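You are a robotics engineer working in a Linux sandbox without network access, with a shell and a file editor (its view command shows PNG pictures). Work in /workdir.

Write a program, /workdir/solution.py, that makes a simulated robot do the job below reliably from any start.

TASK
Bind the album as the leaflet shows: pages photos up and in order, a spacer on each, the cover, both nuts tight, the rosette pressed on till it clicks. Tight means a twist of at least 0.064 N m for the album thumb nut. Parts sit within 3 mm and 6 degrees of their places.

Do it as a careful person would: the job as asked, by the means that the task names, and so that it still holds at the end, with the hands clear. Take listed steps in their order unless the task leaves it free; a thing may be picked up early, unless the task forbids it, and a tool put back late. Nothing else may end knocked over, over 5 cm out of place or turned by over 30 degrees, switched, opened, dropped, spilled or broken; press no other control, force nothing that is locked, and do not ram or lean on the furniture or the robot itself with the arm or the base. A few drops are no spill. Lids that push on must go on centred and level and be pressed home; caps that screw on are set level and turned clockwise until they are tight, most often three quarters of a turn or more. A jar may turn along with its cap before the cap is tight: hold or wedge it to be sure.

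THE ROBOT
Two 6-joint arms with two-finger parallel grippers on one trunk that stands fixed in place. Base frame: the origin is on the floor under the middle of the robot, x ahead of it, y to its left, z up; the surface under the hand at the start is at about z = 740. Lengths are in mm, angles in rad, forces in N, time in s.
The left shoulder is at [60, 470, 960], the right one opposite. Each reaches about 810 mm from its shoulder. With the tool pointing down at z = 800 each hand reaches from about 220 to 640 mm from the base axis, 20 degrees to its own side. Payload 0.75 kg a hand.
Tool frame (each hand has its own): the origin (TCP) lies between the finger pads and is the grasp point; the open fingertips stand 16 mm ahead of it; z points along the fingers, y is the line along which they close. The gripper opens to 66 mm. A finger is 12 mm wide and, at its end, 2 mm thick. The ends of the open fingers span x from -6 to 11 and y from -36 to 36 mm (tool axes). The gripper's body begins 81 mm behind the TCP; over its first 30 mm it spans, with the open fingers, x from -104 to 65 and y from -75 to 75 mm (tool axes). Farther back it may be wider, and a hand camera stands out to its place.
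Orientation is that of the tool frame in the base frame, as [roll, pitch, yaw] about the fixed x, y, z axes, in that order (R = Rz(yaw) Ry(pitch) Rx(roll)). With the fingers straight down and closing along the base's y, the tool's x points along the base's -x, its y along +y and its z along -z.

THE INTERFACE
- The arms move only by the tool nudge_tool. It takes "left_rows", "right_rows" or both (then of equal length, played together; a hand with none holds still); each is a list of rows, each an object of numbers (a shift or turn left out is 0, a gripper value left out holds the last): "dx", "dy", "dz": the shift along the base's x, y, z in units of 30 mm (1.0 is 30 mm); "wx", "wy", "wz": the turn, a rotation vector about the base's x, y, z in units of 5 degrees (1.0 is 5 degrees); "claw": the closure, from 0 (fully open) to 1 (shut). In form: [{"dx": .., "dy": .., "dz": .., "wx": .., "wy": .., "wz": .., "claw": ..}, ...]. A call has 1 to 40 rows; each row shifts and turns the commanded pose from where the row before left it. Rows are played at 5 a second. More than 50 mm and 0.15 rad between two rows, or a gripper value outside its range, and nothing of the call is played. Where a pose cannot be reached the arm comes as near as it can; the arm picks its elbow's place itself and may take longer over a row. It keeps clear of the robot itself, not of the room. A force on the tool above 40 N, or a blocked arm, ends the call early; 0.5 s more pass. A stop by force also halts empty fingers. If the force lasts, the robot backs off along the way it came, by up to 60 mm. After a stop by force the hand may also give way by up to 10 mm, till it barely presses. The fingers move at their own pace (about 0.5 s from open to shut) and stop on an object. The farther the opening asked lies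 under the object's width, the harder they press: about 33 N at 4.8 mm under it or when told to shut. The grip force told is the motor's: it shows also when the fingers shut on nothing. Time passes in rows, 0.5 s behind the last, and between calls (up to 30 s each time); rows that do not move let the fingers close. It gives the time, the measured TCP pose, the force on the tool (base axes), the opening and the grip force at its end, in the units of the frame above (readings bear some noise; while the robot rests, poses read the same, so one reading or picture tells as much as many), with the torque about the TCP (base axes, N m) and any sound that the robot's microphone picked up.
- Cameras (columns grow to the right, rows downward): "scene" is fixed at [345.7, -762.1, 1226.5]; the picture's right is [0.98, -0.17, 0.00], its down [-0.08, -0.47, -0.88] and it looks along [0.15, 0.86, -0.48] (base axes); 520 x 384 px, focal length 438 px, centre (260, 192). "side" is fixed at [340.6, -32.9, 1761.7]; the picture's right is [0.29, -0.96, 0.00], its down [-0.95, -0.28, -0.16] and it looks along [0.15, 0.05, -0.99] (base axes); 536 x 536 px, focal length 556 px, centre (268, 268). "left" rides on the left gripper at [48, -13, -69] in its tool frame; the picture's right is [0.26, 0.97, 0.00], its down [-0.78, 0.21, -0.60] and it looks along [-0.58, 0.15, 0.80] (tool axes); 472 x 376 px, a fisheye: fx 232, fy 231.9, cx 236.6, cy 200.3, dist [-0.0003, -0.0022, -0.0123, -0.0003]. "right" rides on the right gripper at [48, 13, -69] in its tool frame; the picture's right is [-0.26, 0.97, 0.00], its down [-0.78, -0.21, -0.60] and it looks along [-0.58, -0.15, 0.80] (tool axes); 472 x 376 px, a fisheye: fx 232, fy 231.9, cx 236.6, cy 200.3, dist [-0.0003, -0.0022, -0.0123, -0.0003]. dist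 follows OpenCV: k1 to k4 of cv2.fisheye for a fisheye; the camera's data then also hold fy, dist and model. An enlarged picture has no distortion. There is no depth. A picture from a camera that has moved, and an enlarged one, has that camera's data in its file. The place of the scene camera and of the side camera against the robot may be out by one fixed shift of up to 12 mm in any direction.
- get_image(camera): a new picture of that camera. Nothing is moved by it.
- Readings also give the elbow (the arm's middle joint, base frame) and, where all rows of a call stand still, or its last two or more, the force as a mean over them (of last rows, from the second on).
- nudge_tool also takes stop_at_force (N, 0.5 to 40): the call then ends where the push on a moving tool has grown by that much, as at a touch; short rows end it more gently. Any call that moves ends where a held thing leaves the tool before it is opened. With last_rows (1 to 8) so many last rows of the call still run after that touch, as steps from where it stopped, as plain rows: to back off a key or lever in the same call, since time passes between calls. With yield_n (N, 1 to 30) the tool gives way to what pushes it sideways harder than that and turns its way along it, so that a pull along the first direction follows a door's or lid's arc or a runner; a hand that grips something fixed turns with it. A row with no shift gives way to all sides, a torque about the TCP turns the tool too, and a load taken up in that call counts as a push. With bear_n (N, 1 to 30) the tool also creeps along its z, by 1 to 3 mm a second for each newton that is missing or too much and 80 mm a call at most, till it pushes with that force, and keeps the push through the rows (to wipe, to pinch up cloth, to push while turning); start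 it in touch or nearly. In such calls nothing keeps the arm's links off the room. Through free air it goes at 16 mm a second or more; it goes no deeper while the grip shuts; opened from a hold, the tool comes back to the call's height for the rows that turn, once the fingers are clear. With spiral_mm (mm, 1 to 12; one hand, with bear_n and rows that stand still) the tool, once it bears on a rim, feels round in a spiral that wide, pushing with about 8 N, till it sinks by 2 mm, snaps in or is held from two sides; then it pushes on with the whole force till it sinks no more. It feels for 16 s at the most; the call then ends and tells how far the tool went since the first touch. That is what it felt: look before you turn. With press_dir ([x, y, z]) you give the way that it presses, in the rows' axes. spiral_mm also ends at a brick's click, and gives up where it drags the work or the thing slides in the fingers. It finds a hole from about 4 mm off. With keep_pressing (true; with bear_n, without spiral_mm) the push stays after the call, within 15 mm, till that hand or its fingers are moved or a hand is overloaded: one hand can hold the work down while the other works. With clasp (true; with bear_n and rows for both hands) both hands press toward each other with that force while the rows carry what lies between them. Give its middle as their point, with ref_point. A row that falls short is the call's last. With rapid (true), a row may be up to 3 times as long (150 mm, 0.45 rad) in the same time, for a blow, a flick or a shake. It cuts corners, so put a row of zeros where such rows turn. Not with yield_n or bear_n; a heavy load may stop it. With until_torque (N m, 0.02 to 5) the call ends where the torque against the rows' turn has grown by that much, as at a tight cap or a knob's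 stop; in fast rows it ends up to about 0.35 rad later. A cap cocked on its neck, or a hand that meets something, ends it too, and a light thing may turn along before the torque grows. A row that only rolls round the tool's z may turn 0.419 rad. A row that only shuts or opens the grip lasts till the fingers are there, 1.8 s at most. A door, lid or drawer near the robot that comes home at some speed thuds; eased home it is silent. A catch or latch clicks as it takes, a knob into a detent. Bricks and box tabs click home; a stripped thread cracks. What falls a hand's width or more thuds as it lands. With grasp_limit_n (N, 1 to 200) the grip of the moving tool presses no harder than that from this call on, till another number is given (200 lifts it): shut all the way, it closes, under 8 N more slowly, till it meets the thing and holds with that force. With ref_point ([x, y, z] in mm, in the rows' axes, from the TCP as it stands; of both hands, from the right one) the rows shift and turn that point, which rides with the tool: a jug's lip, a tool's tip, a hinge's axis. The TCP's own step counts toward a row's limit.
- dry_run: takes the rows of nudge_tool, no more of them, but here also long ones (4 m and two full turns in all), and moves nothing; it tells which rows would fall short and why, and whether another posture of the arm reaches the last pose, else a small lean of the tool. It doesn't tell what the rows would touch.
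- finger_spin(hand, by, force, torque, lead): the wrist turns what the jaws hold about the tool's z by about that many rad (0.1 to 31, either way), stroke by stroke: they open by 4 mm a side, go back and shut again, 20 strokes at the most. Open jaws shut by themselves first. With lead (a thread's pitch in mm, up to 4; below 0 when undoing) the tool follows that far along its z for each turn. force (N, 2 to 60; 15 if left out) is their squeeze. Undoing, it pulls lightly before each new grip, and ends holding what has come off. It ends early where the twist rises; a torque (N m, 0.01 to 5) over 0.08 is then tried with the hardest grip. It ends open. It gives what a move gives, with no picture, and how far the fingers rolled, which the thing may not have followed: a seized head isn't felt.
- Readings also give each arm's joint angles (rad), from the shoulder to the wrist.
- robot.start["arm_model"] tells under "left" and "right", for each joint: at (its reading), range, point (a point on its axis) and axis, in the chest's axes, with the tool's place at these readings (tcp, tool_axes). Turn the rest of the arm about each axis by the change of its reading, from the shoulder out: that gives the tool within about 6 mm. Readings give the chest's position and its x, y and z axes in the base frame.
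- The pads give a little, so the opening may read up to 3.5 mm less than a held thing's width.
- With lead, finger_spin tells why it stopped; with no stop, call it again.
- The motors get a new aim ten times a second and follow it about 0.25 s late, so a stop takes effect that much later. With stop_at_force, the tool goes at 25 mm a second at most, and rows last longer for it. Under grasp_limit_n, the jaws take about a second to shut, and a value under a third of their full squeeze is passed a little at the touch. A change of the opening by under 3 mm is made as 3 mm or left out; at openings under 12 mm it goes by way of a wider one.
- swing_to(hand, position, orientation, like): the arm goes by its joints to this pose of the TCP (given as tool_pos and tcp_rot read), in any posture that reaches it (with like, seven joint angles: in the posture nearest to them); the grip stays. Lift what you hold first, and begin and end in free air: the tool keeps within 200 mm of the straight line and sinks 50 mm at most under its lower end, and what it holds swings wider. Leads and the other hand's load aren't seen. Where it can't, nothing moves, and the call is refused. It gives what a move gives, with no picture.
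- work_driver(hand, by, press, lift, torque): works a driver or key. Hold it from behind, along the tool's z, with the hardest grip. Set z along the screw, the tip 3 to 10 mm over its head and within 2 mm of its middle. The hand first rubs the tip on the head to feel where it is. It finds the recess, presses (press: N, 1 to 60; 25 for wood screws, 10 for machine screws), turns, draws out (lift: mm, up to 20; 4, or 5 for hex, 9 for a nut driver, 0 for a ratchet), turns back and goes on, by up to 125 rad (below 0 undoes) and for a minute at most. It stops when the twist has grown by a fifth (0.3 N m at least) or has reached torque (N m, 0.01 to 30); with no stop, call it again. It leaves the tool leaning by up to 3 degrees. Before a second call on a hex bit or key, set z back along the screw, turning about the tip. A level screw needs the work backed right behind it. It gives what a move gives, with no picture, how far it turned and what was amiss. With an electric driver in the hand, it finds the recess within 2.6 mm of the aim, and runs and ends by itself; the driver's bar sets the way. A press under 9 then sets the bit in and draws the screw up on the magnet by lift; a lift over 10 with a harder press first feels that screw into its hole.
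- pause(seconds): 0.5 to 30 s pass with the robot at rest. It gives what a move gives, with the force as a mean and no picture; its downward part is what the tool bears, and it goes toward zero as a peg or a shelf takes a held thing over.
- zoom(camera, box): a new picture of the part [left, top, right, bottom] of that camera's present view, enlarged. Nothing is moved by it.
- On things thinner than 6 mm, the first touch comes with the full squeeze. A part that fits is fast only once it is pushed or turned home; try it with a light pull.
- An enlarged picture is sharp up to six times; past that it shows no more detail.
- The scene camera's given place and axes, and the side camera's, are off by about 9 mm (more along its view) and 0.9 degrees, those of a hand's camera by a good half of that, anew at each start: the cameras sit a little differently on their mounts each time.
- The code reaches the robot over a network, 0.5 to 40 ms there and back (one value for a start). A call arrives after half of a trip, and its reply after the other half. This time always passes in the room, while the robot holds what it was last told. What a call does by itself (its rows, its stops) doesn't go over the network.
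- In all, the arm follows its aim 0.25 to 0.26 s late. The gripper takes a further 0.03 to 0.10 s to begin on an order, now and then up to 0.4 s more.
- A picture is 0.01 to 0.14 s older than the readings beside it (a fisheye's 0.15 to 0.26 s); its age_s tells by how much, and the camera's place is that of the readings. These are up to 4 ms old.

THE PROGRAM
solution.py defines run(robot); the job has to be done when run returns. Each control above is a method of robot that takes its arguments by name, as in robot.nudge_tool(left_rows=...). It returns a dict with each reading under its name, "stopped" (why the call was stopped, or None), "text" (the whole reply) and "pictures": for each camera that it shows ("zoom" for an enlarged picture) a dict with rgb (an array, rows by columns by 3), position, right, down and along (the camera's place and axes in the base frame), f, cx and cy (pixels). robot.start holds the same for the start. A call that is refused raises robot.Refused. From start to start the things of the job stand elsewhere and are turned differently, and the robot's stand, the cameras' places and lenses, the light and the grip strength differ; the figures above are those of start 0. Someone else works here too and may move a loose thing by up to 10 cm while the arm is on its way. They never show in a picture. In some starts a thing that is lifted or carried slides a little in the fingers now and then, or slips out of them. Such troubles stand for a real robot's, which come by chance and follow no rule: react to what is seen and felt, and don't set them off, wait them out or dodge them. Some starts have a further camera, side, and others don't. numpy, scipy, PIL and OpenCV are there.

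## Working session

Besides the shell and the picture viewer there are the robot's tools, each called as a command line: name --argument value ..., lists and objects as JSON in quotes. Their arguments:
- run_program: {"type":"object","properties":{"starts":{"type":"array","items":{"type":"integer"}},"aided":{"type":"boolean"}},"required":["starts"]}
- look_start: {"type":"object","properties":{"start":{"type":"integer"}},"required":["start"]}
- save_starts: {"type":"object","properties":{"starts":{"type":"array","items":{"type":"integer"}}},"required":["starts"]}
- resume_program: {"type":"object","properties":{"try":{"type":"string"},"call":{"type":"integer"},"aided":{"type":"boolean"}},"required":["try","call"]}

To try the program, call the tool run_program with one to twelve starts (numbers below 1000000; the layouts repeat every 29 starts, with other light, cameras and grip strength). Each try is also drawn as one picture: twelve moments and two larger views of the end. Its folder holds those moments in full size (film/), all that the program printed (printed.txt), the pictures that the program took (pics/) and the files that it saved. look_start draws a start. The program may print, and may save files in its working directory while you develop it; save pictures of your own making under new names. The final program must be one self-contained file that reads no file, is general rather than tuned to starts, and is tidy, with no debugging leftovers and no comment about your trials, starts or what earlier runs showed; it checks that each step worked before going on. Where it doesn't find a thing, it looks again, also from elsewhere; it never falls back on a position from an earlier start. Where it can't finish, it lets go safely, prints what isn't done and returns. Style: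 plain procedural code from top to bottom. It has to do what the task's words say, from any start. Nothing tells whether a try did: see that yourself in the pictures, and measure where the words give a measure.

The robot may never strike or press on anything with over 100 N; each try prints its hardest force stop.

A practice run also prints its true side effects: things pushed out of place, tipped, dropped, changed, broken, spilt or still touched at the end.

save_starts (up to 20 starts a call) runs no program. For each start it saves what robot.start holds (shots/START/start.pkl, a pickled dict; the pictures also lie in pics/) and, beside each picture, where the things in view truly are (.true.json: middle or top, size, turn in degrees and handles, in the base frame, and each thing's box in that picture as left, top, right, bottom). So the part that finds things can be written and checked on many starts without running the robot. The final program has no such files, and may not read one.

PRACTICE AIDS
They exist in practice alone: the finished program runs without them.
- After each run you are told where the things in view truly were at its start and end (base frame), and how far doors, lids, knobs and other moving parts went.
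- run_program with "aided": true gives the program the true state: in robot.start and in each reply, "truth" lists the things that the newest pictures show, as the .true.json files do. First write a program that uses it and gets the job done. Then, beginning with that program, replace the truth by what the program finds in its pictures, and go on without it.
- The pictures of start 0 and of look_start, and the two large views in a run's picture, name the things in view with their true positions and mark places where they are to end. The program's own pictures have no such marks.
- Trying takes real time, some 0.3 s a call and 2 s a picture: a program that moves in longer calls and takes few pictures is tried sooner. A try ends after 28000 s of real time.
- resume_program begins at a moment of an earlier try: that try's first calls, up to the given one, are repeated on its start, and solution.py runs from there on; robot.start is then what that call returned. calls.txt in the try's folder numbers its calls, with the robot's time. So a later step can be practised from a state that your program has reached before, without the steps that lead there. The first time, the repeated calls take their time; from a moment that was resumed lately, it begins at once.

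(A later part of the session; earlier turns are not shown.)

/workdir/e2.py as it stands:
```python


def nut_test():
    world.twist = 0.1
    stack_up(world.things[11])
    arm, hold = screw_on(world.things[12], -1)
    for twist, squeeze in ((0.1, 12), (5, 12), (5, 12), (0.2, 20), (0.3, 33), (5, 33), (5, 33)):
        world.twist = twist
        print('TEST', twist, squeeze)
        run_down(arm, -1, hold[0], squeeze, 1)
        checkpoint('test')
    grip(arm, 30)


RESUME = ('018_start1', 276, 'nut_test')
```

```bash
cd /workdir; ls; wc -l a_core.py b_see.py c_plan.py d_work.py dbg.py e2.py res.py lib.py; cat a_core.py
```

```text
__pycache__
a_core.py
a_core_v1.py
b_see.py
base0.py
build.sh
c_plan.py
d_work.py
d_work_v1.py
dbg.py
e1.py
e2.py
exp.py
exp0.py
jj.py
kin.py
lib.py
m.py
mont.py
pics
plot.py
res.py
rr.py
runs
shots
sol_keep.py
solution.py
start0
summ.py
t1.py
t10.py
t11.py
t12.py
t13.py
t14.py
t15.py
t16.py
t17.py
t18.py
t19.pkl
t19.py
t2.py
t20.py
t21.py
t3.pkl
t3.py
t4.py
t5.py
t6.py
t7.py
t8.py
t9.py
tplan.py
v
vis0.py
vis1.py
vv.py
  559 a_core.py
  144 b_see.py
  146 c_plan.py
  358 d_work.py
   72 dbg.py
   15 e2.py
    1 res.py
   29 lib.py
 1324 total
from types import SimpleNamespace

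import cv2
import numpy as np
from scipy import ndimage, optimize
from scipy.spatial.transform import Rotation

BOARD_HALF = np.array([160.0, 380.0])
BOARD_HEIGHT = 746.0
TABLE = -6.0
GRID = 25.4
BROWN = np.array([115.0, 83.0, 56.0])
UP = np.array([0.0, 0.0, 1.0])
TURNING = [0, 1, 3, 4, 5, 6]
SAG = np.array([0, 23, 10, 0, 0, 0]) / 1000
BAND = np.array([2.5, 15, 8, 3, 3, 3]) / 1000
RUN_UP = np.array([5, 20, 18, 12, 12, 12]) / 1000
SAFE = 64.0
PIXEL = 2.0
HANDOVER = 6.0
POST_X, POST_Y, POST_TOP = 40.0, 20.0, 38.0
LEANS = (0, 10, 18, 25, 31, 36, 39, 42, 44)
PAGE_ORDER = ("red", "cream", "green", "pink", "blue")

world = SimpleNamespace(robot=None, arms={}, things=[], rails=[], jig=None, album=None, stack=3.0)


class Trouble(Exception):
    """Something that the program cannot put right."""


# ---------------------------------------------------------------- geometry

def rot(vector):
    return cv2.Rodrigues(np.array(vector, float))[0]


def frame(axes, place):
    pose = np.eye(4)
    pose[:3, :3], pose[:3, 3] = axes, place
    return pose


def flat(x, y, z, yaw=0.0):
    return frame(rot([0, 0, yaw]), [x, y, z])


def inv(pose):
    return frame(pose[:3, :3].T, -pose[:3, :3].T @ pose[:3, 3])


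def apply(pose, points):
    return np.asarray(points, float) @ pose[:3, :3].T + pose[:3, 3]


def gap(start, end):
    """Shift and rotation vector that lead from one pose to another."""
    return np.r_[end[:3, 3] - start[:3, 3], Rotation.from_matrix(end[:3, :3] @ start[:3, :3].T).as_rotvec()]


def shifted(pose, step):
    return frame(rot(step[3:]) @ pose[:3, :3], pose[:3, 3] + step[:3])


def raised(pose, height):
    return frame(pose[:3, :3], pose[:3, 3] + height * UP)


def heading(pose):
    return np.arctan2(pose[1, 0], pose[0, 0])


def wrap(angle):
    return (angle + np.pi) % (2 * np.pi) - np.pi


def leaning(place, yaw, lean):
    """Tool pose with the fingers pointing down and, by lean degrees, toward yaw; the camera is on top."""
    return frame(rot([0, 0, yaw]) @ rot([0, -np.radians(lean), 0]) @ np.diag([1.0, -1.0, -1.0]), place)


def angle_about(axis, u, v):
    return np.arctan2(np.linalg.det([axis, u, v]), u @ v - (axis @ u) * (axis @ v))


# -------------------------------------------------------------- kinematics

def forward(arm, q):
    pose = np.eye(4)
    for axis, point, turn in zip(arm.axes, arm.points, q - arm.at):
        axes = rot(axis * turn)
        pose = pose @ frame(axes, point - axes @ point)
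    return pose @ arm.home


def inverse(arm, pose):
    """Joint angles for a pose as the motors read it, elbow up; the arm stretches toward what is too far."""
    axes, (shoulder, elbow, wrist) = arm.axes, arm.points[[1, 2, 4]]
    motion = pose @ inv(arm.home)
    goal, upper, fore = apply(motion, wrist) - shoulder, shoulder - elbow, wrist - elbow
    bend = angle_about(axes[2], fore, upper)
    cosine = (upper @ upper + fore @ fore - goal @ goal) / 2 / np.linalg.norm(upper) / np.linalg.norm(fore)
    d = np.zeros(6)
    d[2] = bend - np.sign(bend) * np.arccos(np.clip(cosine, -1, 1))
    d[0] = angle_about(axes[0], wrist - shoulder, goal)
    d[1] = angle_about(axes[1], rot(axes[2] * d[2]) @ fore - upper, goal @ rot(axes[0] * d[0]))
    rest = (rot(axes[0] * d[0]) @ rot(axes[1] * d[1]) @ rot(axes[2] * d[2])).T @ motion[:3, :3]
    bend = angle_about(axes[4], axes[5], axes[3])
    d[4] = bend - np.sign(bend) * np.arccos(np.clip(axes[3] @ rest @ axes[5], -1, 1))
    d[3] = angle_about(axes[3], rot(axes[4] * d[4]) @ axes[5], rest @ axes[5])
    d[5] = angle_about(axes[5], axes[4], (rot(axes[3] * d[3]) @ rot(axes[4] * d[4])).T @ rest @ axes[4])
    return wrap(arm.at + d)


def tip_pose(arm, q=None, calib=None):
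    """True pose of the point between the fingertips, in the board's frame."""
    q, calib = arm.q if q is None else q, arm.calib if calib is None else calib
    return frame(rot(calib[3:6]), calib[:3]) @ forward(arm, q + calib[6:12]) @ flat(*calib[12:])


def joints_for(arm, tip):
    calib = arm.calib
    return inverse(arm, inv(frame(rot(calib[3:6]), calib[:3])) @ tip @ flat(*-calib[12:])) - calib[6:12]


def read_pose(reply, name):
    return frame(Rotation.from_euler('xyz', reply[name + '_tcp_rot']).as_matrix(), reply[name + '_tool_pos'])


def note(reply):
    """Takes both arms' state from a reply; joint and tool readings are merged."""
    for name, arm in world.arms.items():
        q = np.array(reply[name + '_joint angles'])[TURNING]
        pose, weight = forward(arm, q), np.repeat([1 / 0.2, 1 / 0.0007], 3)
        slope = np.array([gap(pose, forward(arm, q + 1e-3 * e)) * weight / 1e-3 for e in np.eye(6)])
        arm.q = q + np.linalg.solve(slope @ slope.T + np.eye(6) / 0.0007 ** 2,
                                    slope @ (gap(pose, read_pose(reply, name)) * weight))
        arm.opening = reply[name + '_opening']
    return reply


def make_arm(start, name):
    model = start['arm_model'][name]
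    chest = frame(np.array(start['chest axes']).T, start['chest position'])
    axes = np.array(model['axis'])[TURNING] @ chest[:3, :3].T
    tool = Rotation.from_matrix(np.array(model['tool_axes']).T).as_matrix()
    return SimpleNamespace(
        name=name, side=1 if name == 'left' else -1, axes=axes / np.linalg.norm(axes, axis=1)[:, None],
        points=apply(chest, np.array(model['point'])[TURNING]), at=np.array(model['at'])[TURNING],
        limits=np.array(model['range'])[TURNING], home=chest @ frame(tool, model['tcp']),
        calib=np.r_[0, 0, -BOARD_HEIGHT, np.zeros(9), 1, 0, 14.5],
        spread=np.diag(np.r_[60, 60, 5, 0.004, 0.004, 0.1, [0.03] * 6, 2, 1, 2] ** 2),
        felt=[(np.full(6, 9), np.full(6, way), SAG - way * BAND) for way in (1, -1)],
        q=None, aim=None, sure=False, parked=False, held=None, opening=None, mount=None, seen_at=None, gain=np.ones(3))


# ------------------------------------------------------------------ motion

def play(arm, aims, openings, **options):
    """Sends the motors through a list of joint aims, one a row. A stop leaves their aim unknown."""
    rows, pose = [], forward(arm, arm.aim)
    for aim, opening in zip(aims, openings):
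        aim = np.clip(aim, arm.limits[:, 0] + 0.01, arm.limits[:, 1] - 0.01)
        step, pose = gap(pose, forward(arm, aim)), forward(arm, aim)
        count = int(max(np.linalg.norm(step[:3]) / 48, np.linalg.norm(step[3:]) / 0.145)) + 1
        values = (np.r_[step[:3] / 30, np.degrees(step[3:]) / 5] / count).tolist()
        values += [] if opening is None else [float(1 - opening / 66)]
        rows += [dict(zip(('dx', 'dy', 'dz', 'wx', 'wy', 'wz', 'claw'), values))] * count
    for first in range(0, len(rows), 40):
        reply = note(world.robot.nudge_tool(**{arm.name + '_rows': rows[first:first + 40]}, yield_n=30, **options))
        arm.aim, arm.sure = aim, arm.sure and not reply['stopped']
        if reply['stopped']:
            arm.aim = arm.q - hang(arm, arm.q)[0]
            break
    return reply


def hang(arm, q):
    """How far each joint sags from its aim, and its dead band, as felt in postures like this one."""
    postures, ways, lags = np.array(arm.felt).transpose(1, 0, 2)
    weight = abs(ways) * (0.03 + np.exp(-((postures - q)[:, :3] ** 2).sum(1, keepdims=True) / 0.1))
    ahead, back = ((weight * lags * side).sum(0) / (weight * side).sum(0) for side in (ways > 0, ways < 0))
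    return (ahead + back) / 2, np.maximum(back - ahead, 0) / 2


def spaced(arm, path, pace, turn=0.09):
    """Postures along a path of postures, about pace mm apart, with a gentle start and end."""
    poses = [forward(arm, q) for q in path]
    steps = [gap(a, b) for a, b in zip(poses, poses[1:])]
    length = [max(np.linalg.norm(s[:3]) / pace, np.linalg.norm(s[3:]) / turn, abs(d).max() / turn / 2, 1e-6)
              for s, d in zip(steps, np.diff(path, axis=0))]
    marks = np.r_[0, np.cumsum(length)]
    share = np.linspace(0, 1, int(marks[-1] * 1.5) + 3)[1:]
    share = share * share * (3 - 2 * share)
    return list(np.array([np.interp(share * marks[-1], marks, joint) for joint in np.transpose(path)]).T)


def aims_for(arm, postures):
    """Motor aims that make up for sag and friction along postures, and the way each joint last went."""
    aims, way, last = [], np.zeros(6), arm.q
    for q in postures:
        moved = abs(q - last) > 0.0015
        way, last = np.where(moved, np.sign(q - last), way), np.where(moved, q, last)
        sag, band = hang(arm, q)
        aims.append(q - sag + way * band)
    return aims, way


def follow(arm, postures, free=True, opening=None, after=0, **options):
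    """Goes through postures and ends with the joints at ease. In free air it learns how they hang."""
    aims, way = aims_for(arm, postures)
    start, end = arm.q, postures[-1]
    openings = [None] * after + [opening] * (len(aims) + 3 - after)
    reply = play(arm, aims + [aims[-1]] * 2 + [end - hang(arm, end)[0]], openings, **options)
    if free and arm.sure:
        moved = np.ptp([start] + postures, axis=0) > 0.004
        arm.felt.append((arm.q, way * moved * (aims[-1] < arm.limits[:, 1] - 0.01), arm.q - aims[-1]))
    return reply


def swing(arm, q):
    """Goes to a posture through free air; this also makes the motors' aim known."""
    pose = forward(arm, q)
    try:
        reply = note(world.robot.swing_to(
            hand=arm.name, position=pose[:3, 3].tolist(), like=np.insert(q, 2, 0).tolist(),
            orientation=Rotation.from_matrix(pose[:3, :3]).as_euler('xyz').tolist()))
    except world.robot.Refused as e:
        print('  REFUSED', e)
        return
    arm.aim, arm.sure = q, not reply['stopped']


def line(arm, start, goal):
    """Postures along a short straight move. The elbow's friction costs most, so the others stand in for it."""
    here, path, others = tip_pose(arm, start), [start], np.delete(np.eye(6), 2, 0)
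    weight = np.repeat([10, 200], 3)
    for share in np.linspace(0, 1, 5)[1:]:
        q, target = path[-1], shifted(here, gap(here, goal) * share)
        for _ in range(2):
            pose = tip_pose(arm, q)
            slope = np.array([gap(pose, tip_pose(arm, q + 1e-3 * e)) * weight / 1e-3 for e in others])
            q = q + np.linalg.solve(slope @ slope.T + 400 * np.eye(5), slope @ (gap(pose, target) * weight)) @ others
        path.append(q)
    if np.linalg.norm(gap(tip_pose(arm, q), goal)[3:]) > 0.025:
        return [start] + [joints_for(arm, shifted(here, gap(here, goal) * share)) for share in (0.25, 0.5, 0.75, 1)]
    return path


def glide(arm, goal, pace=5, **options):
    """A short straight move of the fingertips."""
    return follow(arm, spaced(arm, line(arm, arm.q, goal), pace), **options)


def come_down(arm, goal, bias=0, depth=0):
    """Comes down on a pose with all joints on the move, which repeats best, and goes depth mm on.

    Returns the bias on the joints that would have met the pose."""
    onward = line(arm, joints_for(arm, goal), raised(goal, -max(depth, 8)))
    start = onward[0] - np.where(onward[-1] - onward[0] < -0.002, -RUN_UP, RUN_UP)
    postures = spaced(arm, [arm.q, start + bias], 8)
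    postures += spaced(arm, np.array([start] + onward[:5 if depth else 1]) + bias, 4)
    follow(arm, postures, free=False)
    return bias + onward[0] - arm.q


def crossing(arm, start, end):
    """Postures that lead by the joints from one to another, with the tool never under the line between."""
    heights = np.linspace(tip_pose(arm, start)[2, 3], tip_pose(arm, end)[2, 3], 12)
    path = np.linspace(start, end, 12)
    for q, height in zip(path, heights):
        for _ in range(2):
            z = tip_pose(arm, q)[2, 3]
            q[1] += 0.01 * (height - z) / (tip_pose(arm, q + [0, 0.01, 0, 0, 0, 0])[2, 3] - z)
    return list(path)


def travel(arm, goal, height=SAFE, opening=None):
    """Rises to a safe height, crosses over and comes down on a pose."""
    here, end = tip_pose(arm), joints_for(arm, goal)
    lift = line(arm, arm.q, raised(here, max(height - here[2, 3], 0)))
    drop = line(arm, end, raised(goal, max(height - goal[2, 3], 8)))[::-1]
    if not arm.sure:
        follow(arm, spaced(arm, line(arm, arm.q, raised(here, max(height + 30 - here[2, 3], 0))), 12))
        swing(arm, arm.q)
        lift = [arm.q]
    rise = spaced(arm, lift, 12) if height - here[2, 3] > 3 else []
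    follow(arm, rise + spaced(arm, crossing(arm, lift[-1], drop[0]), 36, 0.12) + spaced(arm, drop, 12),
           opening=opening, after=len(rise))
    if arm.sure:
        swing(arm, arm.aim)


def grip(arm, opening, limit=200):
    claw = float(np.clip(1 - opening / 66, 0, 1))
    return note(world.robot.nudge_tool(**{arm.name + '_rows': [{'claw': claw}, {}]}, grasp_limit_n=limit))


def feel_friction(arm):
    """Feels each joint's dead band by coming to one posture from both sides."""
    middle = arm.q
    for way in (1, -1, 1, -1):
        far = middle - way * np.array([12, 45, -30, 15, 15, 15]) / 1000
        follow(arm, spaced(arm, [arm.q, far], 25) + spaced(arm, [far, middle], 10))


# ----------------------------------------------------------------- cameras

def given_pose(picture):
    axes = np.array([picture['right'], picture['down'], picture['along']]).T
    return frame(Rotation.from_matrix(axes).as_matrix(), picture['position'])


def project(picture, points):
    """Pixels of points given in the camera's frame."""
    off_axis = np.hypot(points[..., 0], points[..., 1]) + 1e-9
    angle = np.arctan2(off_axis, points[..., 2])
    if 'dist' in picture:
        radius = angle * np.polyval(np.r_[picture['dist'][::-1], 1], angle ** 2)
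    else:
        radius = np.tan(angle)
    scale = np.where(angle < 1.06, radius, 50) / off_axis
    return np.stack([picture['f'] * scale * points[..., 0] + picture['cx'] - 0.5,
                     picture.get('fy', picture['f']) * scale * points[..., 1] + picture['cy'] - 0.5], -1)


def rays(picture, pixels):
    """Directions, in the camera's frame, of fisheye pixels."""
    plane = (pixels + 0.5 - [picture['cx'], picture['cy']]) / [picture['f'], picture['fy']]
    radius = np.linalg.norm(plane, axis=-1, keepdims=True) + 1e-9
    angle = radius
    for _ in range(4):
        angle = radius / np.polyval(np.r_[picture['dist'][::-1], 1], angle ** 2)
    return np.concatenate([plane / radius * np.sin(angle), np.cos(angle)], -1)


def sample(image, picture, pose, points):
    """Image values at points of a thing whose pose in the camera's frame is given; NaN out of view."""
    pixels = project(picture, apply(pose, points)).astype(np.float32).reshape(len(points), -1, 2)
    values = cv2.remap(image, pixels[..., 0], pixels[..., 1], cv2.INTER_CUBIC,
                       borderMode=cv2.BORDER_CONSTANT, borderValue=[np.nan] * 4)
    return values.reshape(points.shape[:-1] + image.shape[2:])


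def profiles(image, picture, pose, points, along, across, offsets, width):
    """Image values on short lines across an edge, each averaged along the edge."""
    spots = (points[:, None, None] + across[:, None, None] * offsets[:, None, None]
             + along[:, None, None] * np.linspace(-width, width, 7)[:, None])
    return sample(image, picture, pose, spots).mean(2)


def peaks(scores, offsets):
    """Place and height of each row's highest peak; no height where it lies at the row's end."""
    scores = np.nan_to_num(scores)
    index, rows = np.clip(scores.argmax(1), 1, len(offsets) - 2), np.arange(len(scores))
    a, b, c = scores[rows, index - 1], scores[rows, index], scores[rows, index + 1]
    shift = np.clip(0.5 * (a - c) / np.minimum(a - 2 * b + c, -1e-9), -1, 1)
    return offsets[index] + shift * (offsets[1] - offsets[0]), b * (b >= a) * (b >= c)


def fit_lines(picture, pose_of, prior, spread, guess, points, along, found, noise):
    """Adjusts parameters till a model's edges pass through the points found on them.

    Returns the parameters, their covariance and each point's miss in pixels."""
    pixels = project(picture, apply(pose_of(guess), found))
    weight, steps = np.linalg.inv(spread), np.sqrt(np.diag(spread)) * 1e-3
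    for _ in range(5):
        pose = pose_of(guess)
        model = project(picture, apply(pose, points))
        normal = (project(picture, apply(pose, points + 0.3 * along)) - model)[:, ::-1] * [1, -1]
        normal /= np.linalg.norm(normal, axis=1, keepdims=True) + 1e-9
        miss = ((pixels - model) * normal).sum(1)
        slope = np.array([((project(picture, apply(pose_of(guess + step), points)) - model) * normal).sum(1)
                          for step in np.diag(steps)]) / steps[:, None]
        scale = max(noise, 1.5 * np.median(abs(miss)))
        trust = slope / (scale * (1 + (miss / scale) ** 2)) ** 2
        information = trust @ slope.T + weight
        guess = guess + np.linalg.solve(information, trust @ miss + weight @ (prior - guess))
    return guess, np.linalg.inv(information), miss


def segments(*lines):
    """Points, about so many mm apart, and directions along (start, end, spacing) lines."""
    points, along = [], []
    for start, end, spacing in lines:
        run = np.subtract(end, start, dtype=float)
        count = max(1, round(np.linalg.norm(run) / spacing))
        points += [start + run * (k + 0.5) / count for k in range(count)]
        along += [run / np.linalg.norm(run)] * count
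    return np.array(points), np.array(along)


# ------------------------------------------------------------- calibration

def calibrate_mount(arm):
    """Finds where the hand's camera sits, from the open fingers' outline against the bare table."""
    picture = world.robot.zoom(camera=arm.name, box=[120, 80, 360, 272])['pictures']['zoom']
    nominal = inv(forward(arm, arm.q) @ flat(*arm.calib[12:])) @ given_pose(picture)
    lines = []
    for side in (1, -1):
        a, b, c, d, e = (np.array([[11.0, 12.3, -27.4], [4.9, 1.45, 0], [4.9, 0.15, 0], [-4.9, 0.05, 0],
                                   [-14.2, 2.55, -27.4]]) + [0, arm.opening / 2, 0]) * [1, side, 1]
        lines += [(*pair[::side], 1.5) for pair in ((a, b), (c, d), (d, e))]
    points, along = segments(*lines)
    grey = picture['rgb'].astype(np.float32).mean(2)
    grey /= np.percentile(grey, 75)
    across = np.cross(points - nominal[:3, 3], along)
    across /= np.linalg.norm(across, axis=1, keepdims=True)
    shifts = np.mgrid[-16:17:2, -16:17:2, -16:17:2].reshape(3, -1).T
    outside, inside = (sample(np.minimum(grey, 0.6), picture, inv(nominal), points + across * d - shifts[:, None])
                       for d in (1.2, -1.2))
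    shift = np.r_[shifts[np.nan_to_num(outside - inside).sum(1).argmax()], 0, 0, 0]
    spread = np.diag(np.repeat([6.0, 0.008], 3) ** 2)
    for reach in (3, 1.5, 1):
        offsets = np.linspace(-reach, reach, 31)
        values = profiles(grey, picture, inv(shifted(nominal, shift)), points, along, across, offsets, 0.4)
        offset, height = peaks(np.gradient(values, axis=1), offsets)
        ok = height > 0.02
        if ok.sum() < 30:
            return False
        shift, _, miss = fit_lines(picture, lambda s: inv(shifted(nominal, s)), np.zeros(6), spread, shift,
                                   points[ok], along[ok], (points + across * offset[:, None])[ok], 0.5)
    arm.mount = shifted(nominal, shift)
    print('mount', arm.name, shift.round(3), (abs(miss) < 1).sum(), len(points), np.median(abs(miss)))
    return (abs(miss) < 1).sum() > 0.7 * len(points)


def board_in_camera(arm, calib=None):
    return inv(tip_pose(arm, calib=calib) @ arm.mount)


def find_board(arm):
    """From high up, fits the board's outline; the board's frame is then the frame of all poses."""
    picture = world.robot.get_image(camera=arm.name)['pictures'][arm.name]
    rgb = cv2.GaussianBlur(picture['rgb'].astype(np.float32), (0, 0), 0.8) + 1
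    bright = rgb.min(2)
    rgb /= np.median(rgb[(bright > np.percentile(bright, 75)) & (bright < np.percentile(bright, 92))], axis=0)
    red, green, blue = rgb.transpose(2, 0, 1)
    brown = (red > 1.12 * green) & (red < 1.7 * green) & (green > 1.1 * blue) & (green < 1.8 * blue) & (red > 0.2)
    labels, count = ndimage.label(ndimage.binary_opening(brown, iterations=2))
    if not count:
        return False
    board = labels == np.bincount(labels[brown & (labels > 0)]).argmax()
    arm.gain = (BROWN / np.median(picture['rgb'][board], axis=0)).astype(np.float32)
    rim = ndimage.binary_dilation(board) & ~ndimage.binary_fill_holes(board)
    hull = cv2.fillConvexPoly(np.zeros(rim.shape, np.uint8), cv2.convexHull(cv2.findNonZero(board.astype(np.uint8))), 1)
    rim &= ndimage.maximum_filter(blue * (hull == 0), 7) > 0.5
    if rim.sum() < 200:
        return False
    directions = rays(picture, np.argwhere(rim)[:, ::-1])

    def on_board(calib):
        camera = inv(board_in_camera(arm, calib))
        ways = directions @ camera[:3, :3].T
        return camera[:2, 3] - ways[:, :2] * camera[2, 3] / np.minimum(ways[:, 2:], -0.1)

    start, sigma = arm.calib.copy(), np.sqrt(np.diag(arm.spread))
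    corners = cv2.boxPoints(cv2.minAreaRect(on_board(start).astype(np.float32)))
    short = min(corners[1] - corners[0], corners[2] - corners[1], key=np.linalg.norm)
    base = inv(flat(*corners.mean(0), 0, np.arctan(short[1] / short[0]))) @ frame(rot(start[3:6]), start[:3])
    start[:6] = gap(np.eye(4), base)
    fit = optimize.least_squares(
        lambda d: np.r_[(abs(on_board(start + d * sigma)) - BOARD_HALF).max(1) / 3, d], np.zeros(15), loss='soft_l1')
    arm.calib = start + fit.x * sigma
    print('board', arm.name, rim.sum(), np.median(abs(fit.fun)), arm.calib.round(3))
    if not locate(arm, picture).locked:
        return False
    print('rim', np.percentile(abs((abs(on_board(arm.calib)) - BOARD_HALF).max(1)), [50, 75, 90]))
    return np.percentile(abs((abs(on_board(arm.calib)) - BOARD_HALF).max(1)), 88) < 10


def grid_lines():
    lines = [([i * GRID, (j + 0.1) * GRID, 0], [i * GRID, (j + 0.9) * GRID, 0], 10)
             for i in range(-6, 7) for j in range(-14, 14)]
    lines += [([(i + 0.1) * GRID, j * GRID, 0], [(i + 0.9) * GRID, j * GRID, 0], 10)
              for i in range(-6, 6) for j in range(-14, 15)]
    return segments(*lines)


GRID_POINTS, GRID_ALONG = grid_lines()


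def finger_points(opening, depths):
    """Corners of the two fingers' cross-sections at these depths behind their tips."""
    d = np.array(depths, float)[:, None]
    corners = np.stack([[4.9, 4.9, -4.9, -4.9] + d * [0.22, 0.22, -0.34, -0.34],
                        [0, 1.5, 1.5, 0] + d * [0.05, 0.4, 0.4, 0.08] + opening / 2, -d * [1, 1, 1, 1]], -1)
    return [corners.reshape(-1, 3) * [1, side, 1] for side in (1, -1)]


def without_fingers(arm, picture, rgb):
    """The picture with NaN where the fingers hide the view."""
    hidden = np.zeros(rgb.shape[:2], np.uint8)
    for finger in finger_points(arm.opening, np.arange(0, 81, 10)):
        pixels = project(picture, apply(inv(arm.mount), finger)).round().astype(np.int32)
        for first in range(0, len(pixels) - 4, 4):
            cv2.fillConvexPoly(hidden, cv2.convexHull(pixels[first:first + 8]), 1)
    return np.where(ndimage.binary_dilation(hidden, iterations=2)[..., None], np.nan, rgb).astype(np.float32)


def locate(arm, picture):
    """Corrects the arm's calibration by the grid on the board; gives the picture with its true pose."""
    rgb = picture['rgb'].astype(np.float32)
    soft = cv2.GaussianBlur(rgb, (0, 0), 0.8) + 1
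    pose = board_in_camera(arm)
    ratio = np.log(soft * arm.gain / BROWN)
    level = ratio.mean(2)
    bare = (abs(ratio - level[..., None]).max(2) < 0.13) & (level > -0.8) & (level < 0.4)
    ridges = np.clip(cv2.GaussianBlur(level, (0, 0), 0.3) - cv2.GaussianBlur(level, (0, 0), 2.2), -0.1, 0.1)
    ridges = (ridges * ndimage.binary_erosion(bare, iterations=2)).astype(np.float32)
    moved = 0 if arm.seen_at is None else np.linalg.norm(arm.q - arm.seen_at)
    spread = arm.spread + np.diag(np.r_[0.2, 0.2, 0.1, 0, 0, 0.0005, [0.0005 + 0.004 * moved] * 6, 0, 0, 0] ** 2)
    across = np.cross(UP, GRID_ALONG)
    pixels = project(picture, apply(pose, GRID_POINTS))
    sharp = np.linalg.norm(project(picture, apply(pose, GRID_POINTS + across)) - pixels, axis=1) > 0.45
    shown = sharp & (pixels > 3).all(1) & (pixels < np.array(rgb.shape[1::-1]) - 4).all(1)
    points, along, across = GRID_POINTS[shown], GRID_ALONG[shown], across[shown]
    calib, locked = arm.calib, False
    for reach in (12, 6, 3, 1.5) if len(points) > 30 else ():
        offsets = np.linspace(-reach, reach, int(reach * 6) + 5)
        offset, height = peaks(profiles(ridges, picture, board_in_camera(arm, calib), points, along, across,
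                                        offsets, 3), offsets)
        ok, locked = height > 0.006, False
        if ok.sum() < 30:
            break
        calib, after, miss = fit_lines(picture, lambda c: board_in_camera(arm, c), arm.calib, spread, calib,
                                       points[ok], along[ok], (points + across * offset[:, None])[ok], 0.4)
        good = abs(miss) < 0.4
        locked = good.mean() > 0.6 and abs(along[ok][good, :2]).sum(0).min() > 12
    if locked:
        if np.linalg.norm(gap(tip_pose(arm), tip_pose(arm, calib=calib))[:3]) > 4: print('  locate', arm.name, good.sum(), good.mean().round(2), np.median(abs(miss)).round(2), (gap(tip_pose(arm), tip_pose(arm, calib=calib)) * [1, 1, 1, 1000, 1000, 1000]).round(1))
        arm.calib, arm.spread, arm.seen_at = calib, after, arm.q
    else:
        print('  NOLOCK', arm.name)
    return SimpleNamespace(picture=picture, rgb=without_fingers(arm, picture, rgb * arm.gain),
                           board=board_in_camera(arm), tip=tip_pose(arm), locked=locked)


def look(arm):
    return locate(arm, world.robot.get_image(camera=arm.name)['pictures'][arm.name])


def set_up(arm):
    """Turns the hand camera-side up and calibrates it on the fingers and on the board."""
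    for x, y in ((270, 190), (230, 280), (250, 110)):
        swing(arm, joints_for(arm, leaning([x, arm.side * y, 110], 0, 30)))
        grip(arm, 66)
        if calibrate_mount(arm):
            break
    else:
        raise Trouble('the fingers of the %s hand could not be made out' % arm.name)
    base = arm.calib
    for x, y in ((420, 100), (380, 180), (470, 40)):
        arm.calib = base
        swing(arm, joints_for(arm, leaning([x, arm.side * y, 190], 0, 33)))
        note(world.robot.pause(seconds=0.5))
        if find_board(arm):
            return feel_friction(arm)
    raise Trouble('the board could not be found')
```

```bash
cd /workdir; cat b_see.py c_plan.py
```

```text
# ---------------------------------------------------------- finding things

COLOURS = {'red': (190, 46, 58), 'cream': (214, 197, 160), 'green': (102, 135, 87), 'pink': (222, 150, 152),
           'blue': (62, 86, 130), 'tan': (200, 162, 110), 'grey': (62, 56, 50)}


def circle(x, y, z, radius, count):
    angles = np.linspace(0, 2 * np.pi, count, endpoint=False)
    out = np.stack([np.cos(angles), np.sin(angles), 0 * angles], -1)
    return [x, y, z] + radius * out, np.cross(UP, out)


def card(half, thick, zones, holes_y=20, height=None, turns=1, squeeze=16):
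    """A flat part: x runs along it, y toward its spine, z up from its underside."""
    x, y = half
    lines = segments(*[((-s * (x - 4), -s * y, thick), (s * (x - 4), -s * y, thick), 4) for s in (1, -1)],
                     *[((s * x, -s * (y - 2), thick), (s * x, s * (y - 2), thick), 2) for s in (1, -1)])
    holes = [circle(side * POST_X, holes_y, thick, 2.9, 10) for side in (1, -1) if holes_y is not None]
    return SimpleNamespace(half=np.array(half, float), height=height or thick, zones=zones, turns=turns, round=False,
                           edges=[np.concatenate(part) for part in zip(lines, *holes)], holes_y=holes_y, squeeze=squeeze)


def disc(radius, height, colour, *rims):
    return SimpleNamespace(half=np.array([radius, radius], float), height=height, turns=24, round=True, squeeze=15,
                           zones=[(colour, (radius, -radius, radius), None)],
                           edges=[np.concatenate(part) for part in zip(*(circle(0, 0, z, r, 24) for r, z in rims))])


def page(colour):
    return card((60, 28), 2, [(colour, (60, -28, 28), (46, -21.5, 7))], height=5)


KINDS = {colour + ' page': page(colour) for colour in PAGE_ORDER} | {
    'spacer': card((60, 8), 3, [('tan', (60, -8, 8), None)], holes_y=0, turns=2, squeeze=28),
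    'front cover': card((61, 29), 3, [('red', (61, 10.5, 29), None), ('grey', (61, -29, 10.5), None)], height=8),
    'back cover': card((61, 29), 3, [('grey', (61, -29, 29), None)], holes_y=None, height=POST_TOP),
    'nut': disc(9, 11.5, 'brass', (8.5, 11.5)),
    'rosette': disc(15, 12, 'red', (14.3, 6), (5, 10.5))}


def likeness(rgb, colour, on_board):
    """How much each pixel looks like a colour, in light or in shade."""
    if colour == 'brass':
        red, green, blue = np.moveaxis(rgb, -1, 0)
        yellow = np.clip(((2 * green - red - blue) / (green + 40) - 0.08) / 0.08, 0, 1) * (red > 0.97 * green)
        return np.maximum(yellow, on_board & (green > 0.95 * red) & (green > 190))
    ratio = np.log((np.maximum(rgb, 0) + 3) / np.add(COLOURS[colour], 3))
    level = ratio.mean(-1)
    hue = np.linalg.norm(ratio - level[..., None], axis=-1) / (0.33 if colour in ('red', 'blue') else 0.17)
    own = np.exp(-hue ** 4) * (level > (-0.95 if colour == 'cream' else -1.4)) * (level < 0.5)
    if colour == 'tan':
        level = np.nan_to_num(level, nan=-3)
        own *= ~on_board | (level - ndimage.grey_opening(level, 13) > 0.22)
    return own


def stencil(kind, zone, yaw):
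    """Weights that add up a colour inside a zone of a part and take off that around it."""
    reach = (np.hypot(*kind.half) + 8) // PIXEL * PIXEL
    u, v = np.mgrid[-reach:reach + 1:PIXEL, -reach:reach + 1:PIXEL]
    x, y = u * np.cos(yaw) + v * np.sin(yaw), v * np.cos(yaw) - u * np.sin(yaw)

    def outside(half, low, high):
        return np.hypot(x, y) - half if kind.round else np.maximum(abs(x) - half, np.maximum(low - y, y - high))

    distance = outside(*zone[1])
    if zone[2]:
        distance = np.maximum(distance, -outside(*zone[2]))
    inner, outer = np.clip(-distance / PIXEL, 0, 1), np.clip(distance / PIXEL, 0, 1) * (distance < 8)
    return (inner / inner.sum() - 1.4 * outer / outer.sum()).astype(np.float32)


def search(view, kind, plane, reach, any_turn=True):
    """Poses near plane, and level with it, at which a view shows a kind of thing: (score, pose), best first."""
    span = (reach + np.hypot(*kind.half) + 8) // PIXEL * PIXEL
    u, v = np.mgrid[-span:span + 1:PIXEL, -span:span + 1:PIXEL]
    points = np.stack([u, v, 0 * u + kind.edges[0][0, 2]], -1)
    rgb = sample(cv2.GaussianBlur(view.rgb, (5, 5), 1), view.picture, view.board @ plane, points)
    place, unseen = apply(plane, points), np.isnan(rgb[..., 0])
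    on_board = (abs(place[..., :2]) < BOARD_HALF + 3).all(-1) & (place[..., 2] < 16)
    maps = [np.where(unseen, 0.3, likeness(rgb, zone[0], on_board)).astype(np.float32) for zone in kind.zones]
    yaws = [0] if kind.round else np.radians(np.arange(0, 360 / kind.turns, 6) if any_turn else np.arange(-8, 9, 4))
    scores = np.array([np.mean([cv2.filter2D(own, -1, stencil(kind, zone, yaw))
                                for own, zone in zip(maps, kind.zones)], 0) for yaw in yaws])
    best, found = scores.max(0) * (np.hypot(u, v) <= reach), []
    while best.max() > 0.3 and len(found) < 8:
        at = np.unravel_index(best.argmax(), best.shape)
        pose = flat(u[at], v[at], 0, yaws[scores[(slice(None), *at)].argmax()])
        found.append((best[at], plane @ pose))
        best[(abs(apply(inv(pose), points)[..., :2]) < 1.6 * kind.half + 4).all(-1)] = 0
    return found


def refine(view, kind, pose, lift, tilt, slide=True):
    """Fits a thing's edges, its height free by about lift mm and its tilt by tilt rad.

    Returns the pose and the share of the edges in view that lie where they should."""
    points, along = kind.edges
    across, guess = np.cross(along, UP), np.zeros(7)
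    spread = np.diag(np.r_[4, 4, lift, np.broadcast_to(tilt, 2), 1e-4 if kind.round else 0.06, 0.2] ** 2)
    image = np.log(np.maximum(view.rgb, 0) + 25)

    def pose_of(p):
        return view.board @ pose @ frame(rot(p[3:6]) * np.r_[1 + p[6] / kind.half, 1], p[:3])

    if slide and not kind.round:
        ends, offsets = abs(across[:, 0]) > 0.7, np.arange(-16, 16.1, 0.5)
        values = profiles(image, view.picture, pose_of(guess), points[ends], along[ends],
                          np.tile([1.0, 0, 0], (ends.sum(), 1)), offsets, 0.8)
        slope = np.nan_to_num(np.linalg.norm(np.gradient(values, axis=1), axis=-1))
        fit = ndimage.gaussian_filter1d(np.minimum(slope, 0.15).sum(0), 1.5) * np.exp(-(offsets / 30) ** 2)
        pose = pose @ flat(offsets[fit.argmax()], 0, 0)
    for reach in (4, 2.5, 1.5, 1.2):
        offsets = np.arange(-reach, reach + 0.01, 0.2)
        values = profiles(image, view.picture, pose_of(guess), points, along, across, offsets, 0.8)
        seen = np.isfinite(values).all((1, 2))
        slope = np.linalg.norm(ndimage.gaussian_filter1d(values, 1.5, axis=1, order=1, mode='nearest'), axis=-1)
        offset, height = peaks(slope * np.exp(-0.3 * (offsets / reach) ** 2), offsets)
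        ok = seen & (height > 0.015)
        if ok.sum() < 10:
            return pose, 0
        guess, _, miss = fit_lines(view.picture, pose_of, np.zeros(7), spread, guess, points[ok], along[ok],
                                   (points + across * offset[:, None])[ok], 0.5)
    return pose @ frame(rot(guess[3:6]), guess[:3]), (abs(miss) < 1).sum() / seen.sum()


def find_post(view, side):
    """The middle of a post's brass tip, looked for near where it was: (place, score)."""
    plane = world.album @ flat(side * POST_X, POST_Y, POST_TOP)
    camera = inv(view.board @ plane)[:3, 3]
    points = np.moveaxis(np.mgrid[-12:12.1:0.2, -12:12.1:0.2, 0:1][..., 0], 0, -1)
    red, green, blue = np.moveaxis(sample(view.rgb, view.picture, view.board @ plane, points), -1, 0) + 8
    glare = ndimage.binary_dilation((green > 205) & (green > 0.96 * red) & (green > 1.05 * blue), iterations=4)
    brass = np.maximum(np.clip((green / blue - 1.45) / 0.35, 0, 1), glare)
    patch = points[25:-25, 25:-25, :2]
    distances = [np.linalg.norm(patch - camera[:2] * depth / (camera[2] + depth), axis=-1) - radius
                 for depth, radius in [(0, 1.8)] + [(depth, 2.4) for depth in range(2, 20)]]
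    inner, outer = np.min(distances[:4], 0) < 0, (np.min(distances[:4], 0) < 1.5) & (np.min(distances, 0) > 0)
    weights = (inner / inner.sum() - outer / outer.sum()).astype(np.float32)
    scores = cv2.matchTemplate(np.nan_to_num(brass, nan=0.2).astype(np.float32), weights, cv2.TM_CCORR)
    at = np.unravel_index(scores.argmax(), scores.shape)
    return apply(plane, np.r_[(np.array(at) - 25) * 0.2, 0]), scores[at]


# ---------------------------------------------------------------- planning

def base_pose(arm):
    """Pose of the robot's base in the board's frame."""
    return frame(rot(arm.calib[3:6]), arm.calib[:3])


def floor_under(pose):
    return 0.0 if (abs(pose[:2, 3]) < BOARD_HALF).all() else TABLE


def obstacles(but):
    """Boxes (pose, half sizes, top) round all that stands up from the board, but for one thing."""
    boxes = [(thing.pose, thing.kind.half, thing.pose[2, 3] + thing.kind.height)
             for thing in world.things if thing is not but and thing.pose is not None and not thing.bound]
    boxes += world.rails + [(world.jig, (69, 38), 8), (np.eye(4), BOARD_HALF, -2)]
    boxes += [(world.album, (61, 29), world.stack + 5)]
    boxes += [(world.album @ flat(side * POST_X, POST_Y, 0), (9, 9), POST_TOP + 8) for side in (1, -1)]
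    return np.array([inv(box[0]) for box in boxes]), np.array([box[1] for box in boxes]), np.array([b[2] for b in boxes])


def intrusion(points, boxes, margin):
    """How deep points reach into the boxes, widened by a margin."""
    poses, halves, tops = boxes
    local = np.einsum('bij,pj->bpi', poses[:, :2, :3], points) + poses[:, None, :2, 3]
    depth = np.minimum((halves[:, None] + margin - abs(local)).min(2), 3 * (tops[:, None] + 1 - points[:, 2]))
    return max(depth.max(), 0)


def crowding(arm, tip, opening, boxes):
    """How deep the hand would reach into things. What lies off the board's sides counts as a wall."""
    body = [[x, y, -95] for x in (-104, -60, 0, 65) for y in (-22, 22)] + [[-20, y, -95] for y in (-75, 75)]
    points = apply(tip, np.concatenate(finger_points(opening, [0, 5, 10, 18, 30, 45, 60, 80]) + [body]))
    free = np.maximum(BOARD_HALF + (10, 60), abs(tip[:2, 3]) + 26)
    beyond = np.max([points[:, 0] - free[0], abs(points[:, 1]) - free[1], base_pose(arm)[0, 3] + 200 - points[:, 0]], 0)
    return max(intrusion(points, boxes, 5), np.minimum(beyond, 92 - points[:, 2]).max())


def strain(arm, tip):
    """How awkward a pose is for an arm; infinite where the arm cannot take it."""
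    q = joints_for(arm, tip)
    room = np.minimum(q - arm.limits[:, 0], arm.limits[:, 1] - q)
    if room[1] < 0.025 or room[2] < 0.2 or room[[3, 5]].min() < 0.1 or q[4] < 0.1:
        return np.inf
    return (max(0.2 - room[1], 0) / 0.08) ** 2 + (max(0.35 - q[4], 0) / 0.12) ** 2 + (q[5] > 0)


def easiest(place, leans):
    """The arm, and its pose, that puts its fingertips at a place with the least strain."""
    options = [(arm, leaning(place, yaw, lean)) for arm in world.arms.values() for lean in leans
               for yaw in np.radians(np.arange(-60, 61, 10))]
    return min(options, key=lambda option: strain(*option) + option[0].parked + abs(heading(option[1])))


def round_grasp(post, yaw, lean, offset=0):
    """Where the fingertips go to turn a nut on a post."""
    dip = 4.9 * np.sin(np.radians(lean))
    return flat(*post[:2], POST_TOP - 1.5, yaw) @ leaning([offset + 0.6 * dip, 0, dip], 0, lean)


def stroke_yaws(arm, post, lean):
    """The longest clockwise run of yaws, up to a quarter turn, through which a hand can go round a post."""
    best, run = [], []
    for yaw in np.radians(np.arange(141, -142, -3)):
        run = run + [yaw] if strain(arm, round_grasp(post, yaw, lean)) < 4.6 else []
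        best = max(best, run, key=len)
    return best[max(len(best) - 31, 0) // 2:][:31]


def opening_for(kind):
    return min(2 * kind.half[1] + 14, 66)


def grasp_pose(kind, pose, hold):
    """Where the fingertips go to take a thing that lies at a pose, with a hold of (lean, offset, turn)."""
    lean, offset, turn = hold
    floor, dip = floor_under(pose @ flat(offset, 0, 0)), 4.9 * np.sin(np.radians(lean))
    lowest = 2.5 if kind.round else max(-3, floor + 0.3 - pose[2, 3])
    return pose @ leaning([offset + 0.6 * dip * kind.round, 0, lowest + dip], turn, lean)


def holds(kind):
    """The ways to hold a kind of thing, each with what speaks against it."""
    return {(lean, offset, turn): ((lean - 31) / 14) ** 2 + (max(lean - 37, 0) / 4) ** 2 + (offset / 22) ** 2
            for lean in LEANS for offset in ((0,) if kind.round else (0, -12, -24, -34))
            for turn in ((0, np.pi) if kind.turns == 1 else (0,))}


def best_turn(arm, kind, pose, hold, boxes):
    """Of the poses in which a thing looks the same, the easiest for a hold: (cost, pose)."""
    options = []
    for yaw in np.arange(kind.turns) * 2 * np.pi / kind.turns:
        turned = pose @ flat(0, 0, 0, yaw)
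        tip = grasp_pose(kind, turned, hold)
        cost = strain(arm, tip)
        if cost < np.inf and boxes:
            cost += crowding(arm, tip, opening_for(kind), boxes) ** 2 / 3
        options.append((cost + 0.2 * abs(heading(tip)), turned))
    return min(options, key=lambda option: option[0])


def free_spots(kind, boxes):
    """Bare places between the arms where a thing can be put down flat."""
    base = base_pose(world.arms['left'])
    cover = np.mgrid[-1:1:21j, -1:1:9j, 0:1].reshape(3, -1).T * np.r_[kind.half, 0]
    edge, spots = -BOARD_HALF[0], []
    for yaw in (0,) if kind.round else (0, -0.45, 0.45, -0.9, 0.9):
        length = abs(apply(flat(0, 0, 0, yaw), cover)[:, 0]).max()
        for x in edge + np.array([35, 65, 95, 130, -length - 12, -length - 40]):
            for y in base[1, 3] + np.arange(-120, 121, 12 if yaw == 0 and not kind.round else 24):
                spot = flat(x, y, 0 if x > edge else TABLE, yaw)
                if not intrusion(apply(spot, cover), boxes, 9):
                    spots.append(spot)
    return spots


def plan(thing, cost_at_goal, set_down=False):
    """Chooses the arm and the hold for a thing, and a spot to leave it at where one arm cannot do all.

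    cost_at_goal(arm, hold) tells how awkward the work at the album would be. Returns (arm, hold, pose, spot)."""
    kind, boxes, options = thing.kind, obstacles(thing), holds(thing.kind)
    takes, gives = [], []
    for arm in world.arms.values():
        for hold, cost in options.items():
            take, pose = best_turn(arm, kind, thing.pose, hold, boxes)
            takes.append((cost + take, arm, hold, pose))
            gives.append(cost_at_goal(arm, hold))
    best = min(((take[0] + give + 100 * set_down, *take[1:], None) for take, give in zip(takes, gives)),
               key=lambda option: option[0])
    if best[0] > HANDOVER:
        firsts = sorted(takes, key=lambda take: take[0])[:4]
        seconds = sorted(((give + options[take[2]], *take[1:3]) for take, give in zip(takes, gives)),
                         key=lambda second: second[0])[:4]
        for spot in free_spots(kind, boxes):
            later = HANDOVER + (spot[2, 3] < 0) + min(cost + best_turn(arm, kind, spot, hold, boxes)[0]
                                                      for cost, arm, hold in seconds)
            for cost, arm, hold, pose in firsts:
                if cost + later < best[0]:
                    put, turned = best_turn(arm, kind, spot, hold, boxes)
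                    best = min(best, (cost + later + put, arm, hold, pose, turned), key=lambda option: option[0])
    print('  plan', thing.name, round(best[0], 1), best[1].name, best[2], np.degrees(heading(best[3])).round(), None if best[4] is None else (best[4][:3, 3].round(), np.degrees(heading(best[4])).round()))
    if best[0] == np.inf:
        raise Trouble('the %s is out of reach' % thing.name)
    return best[1:]
```

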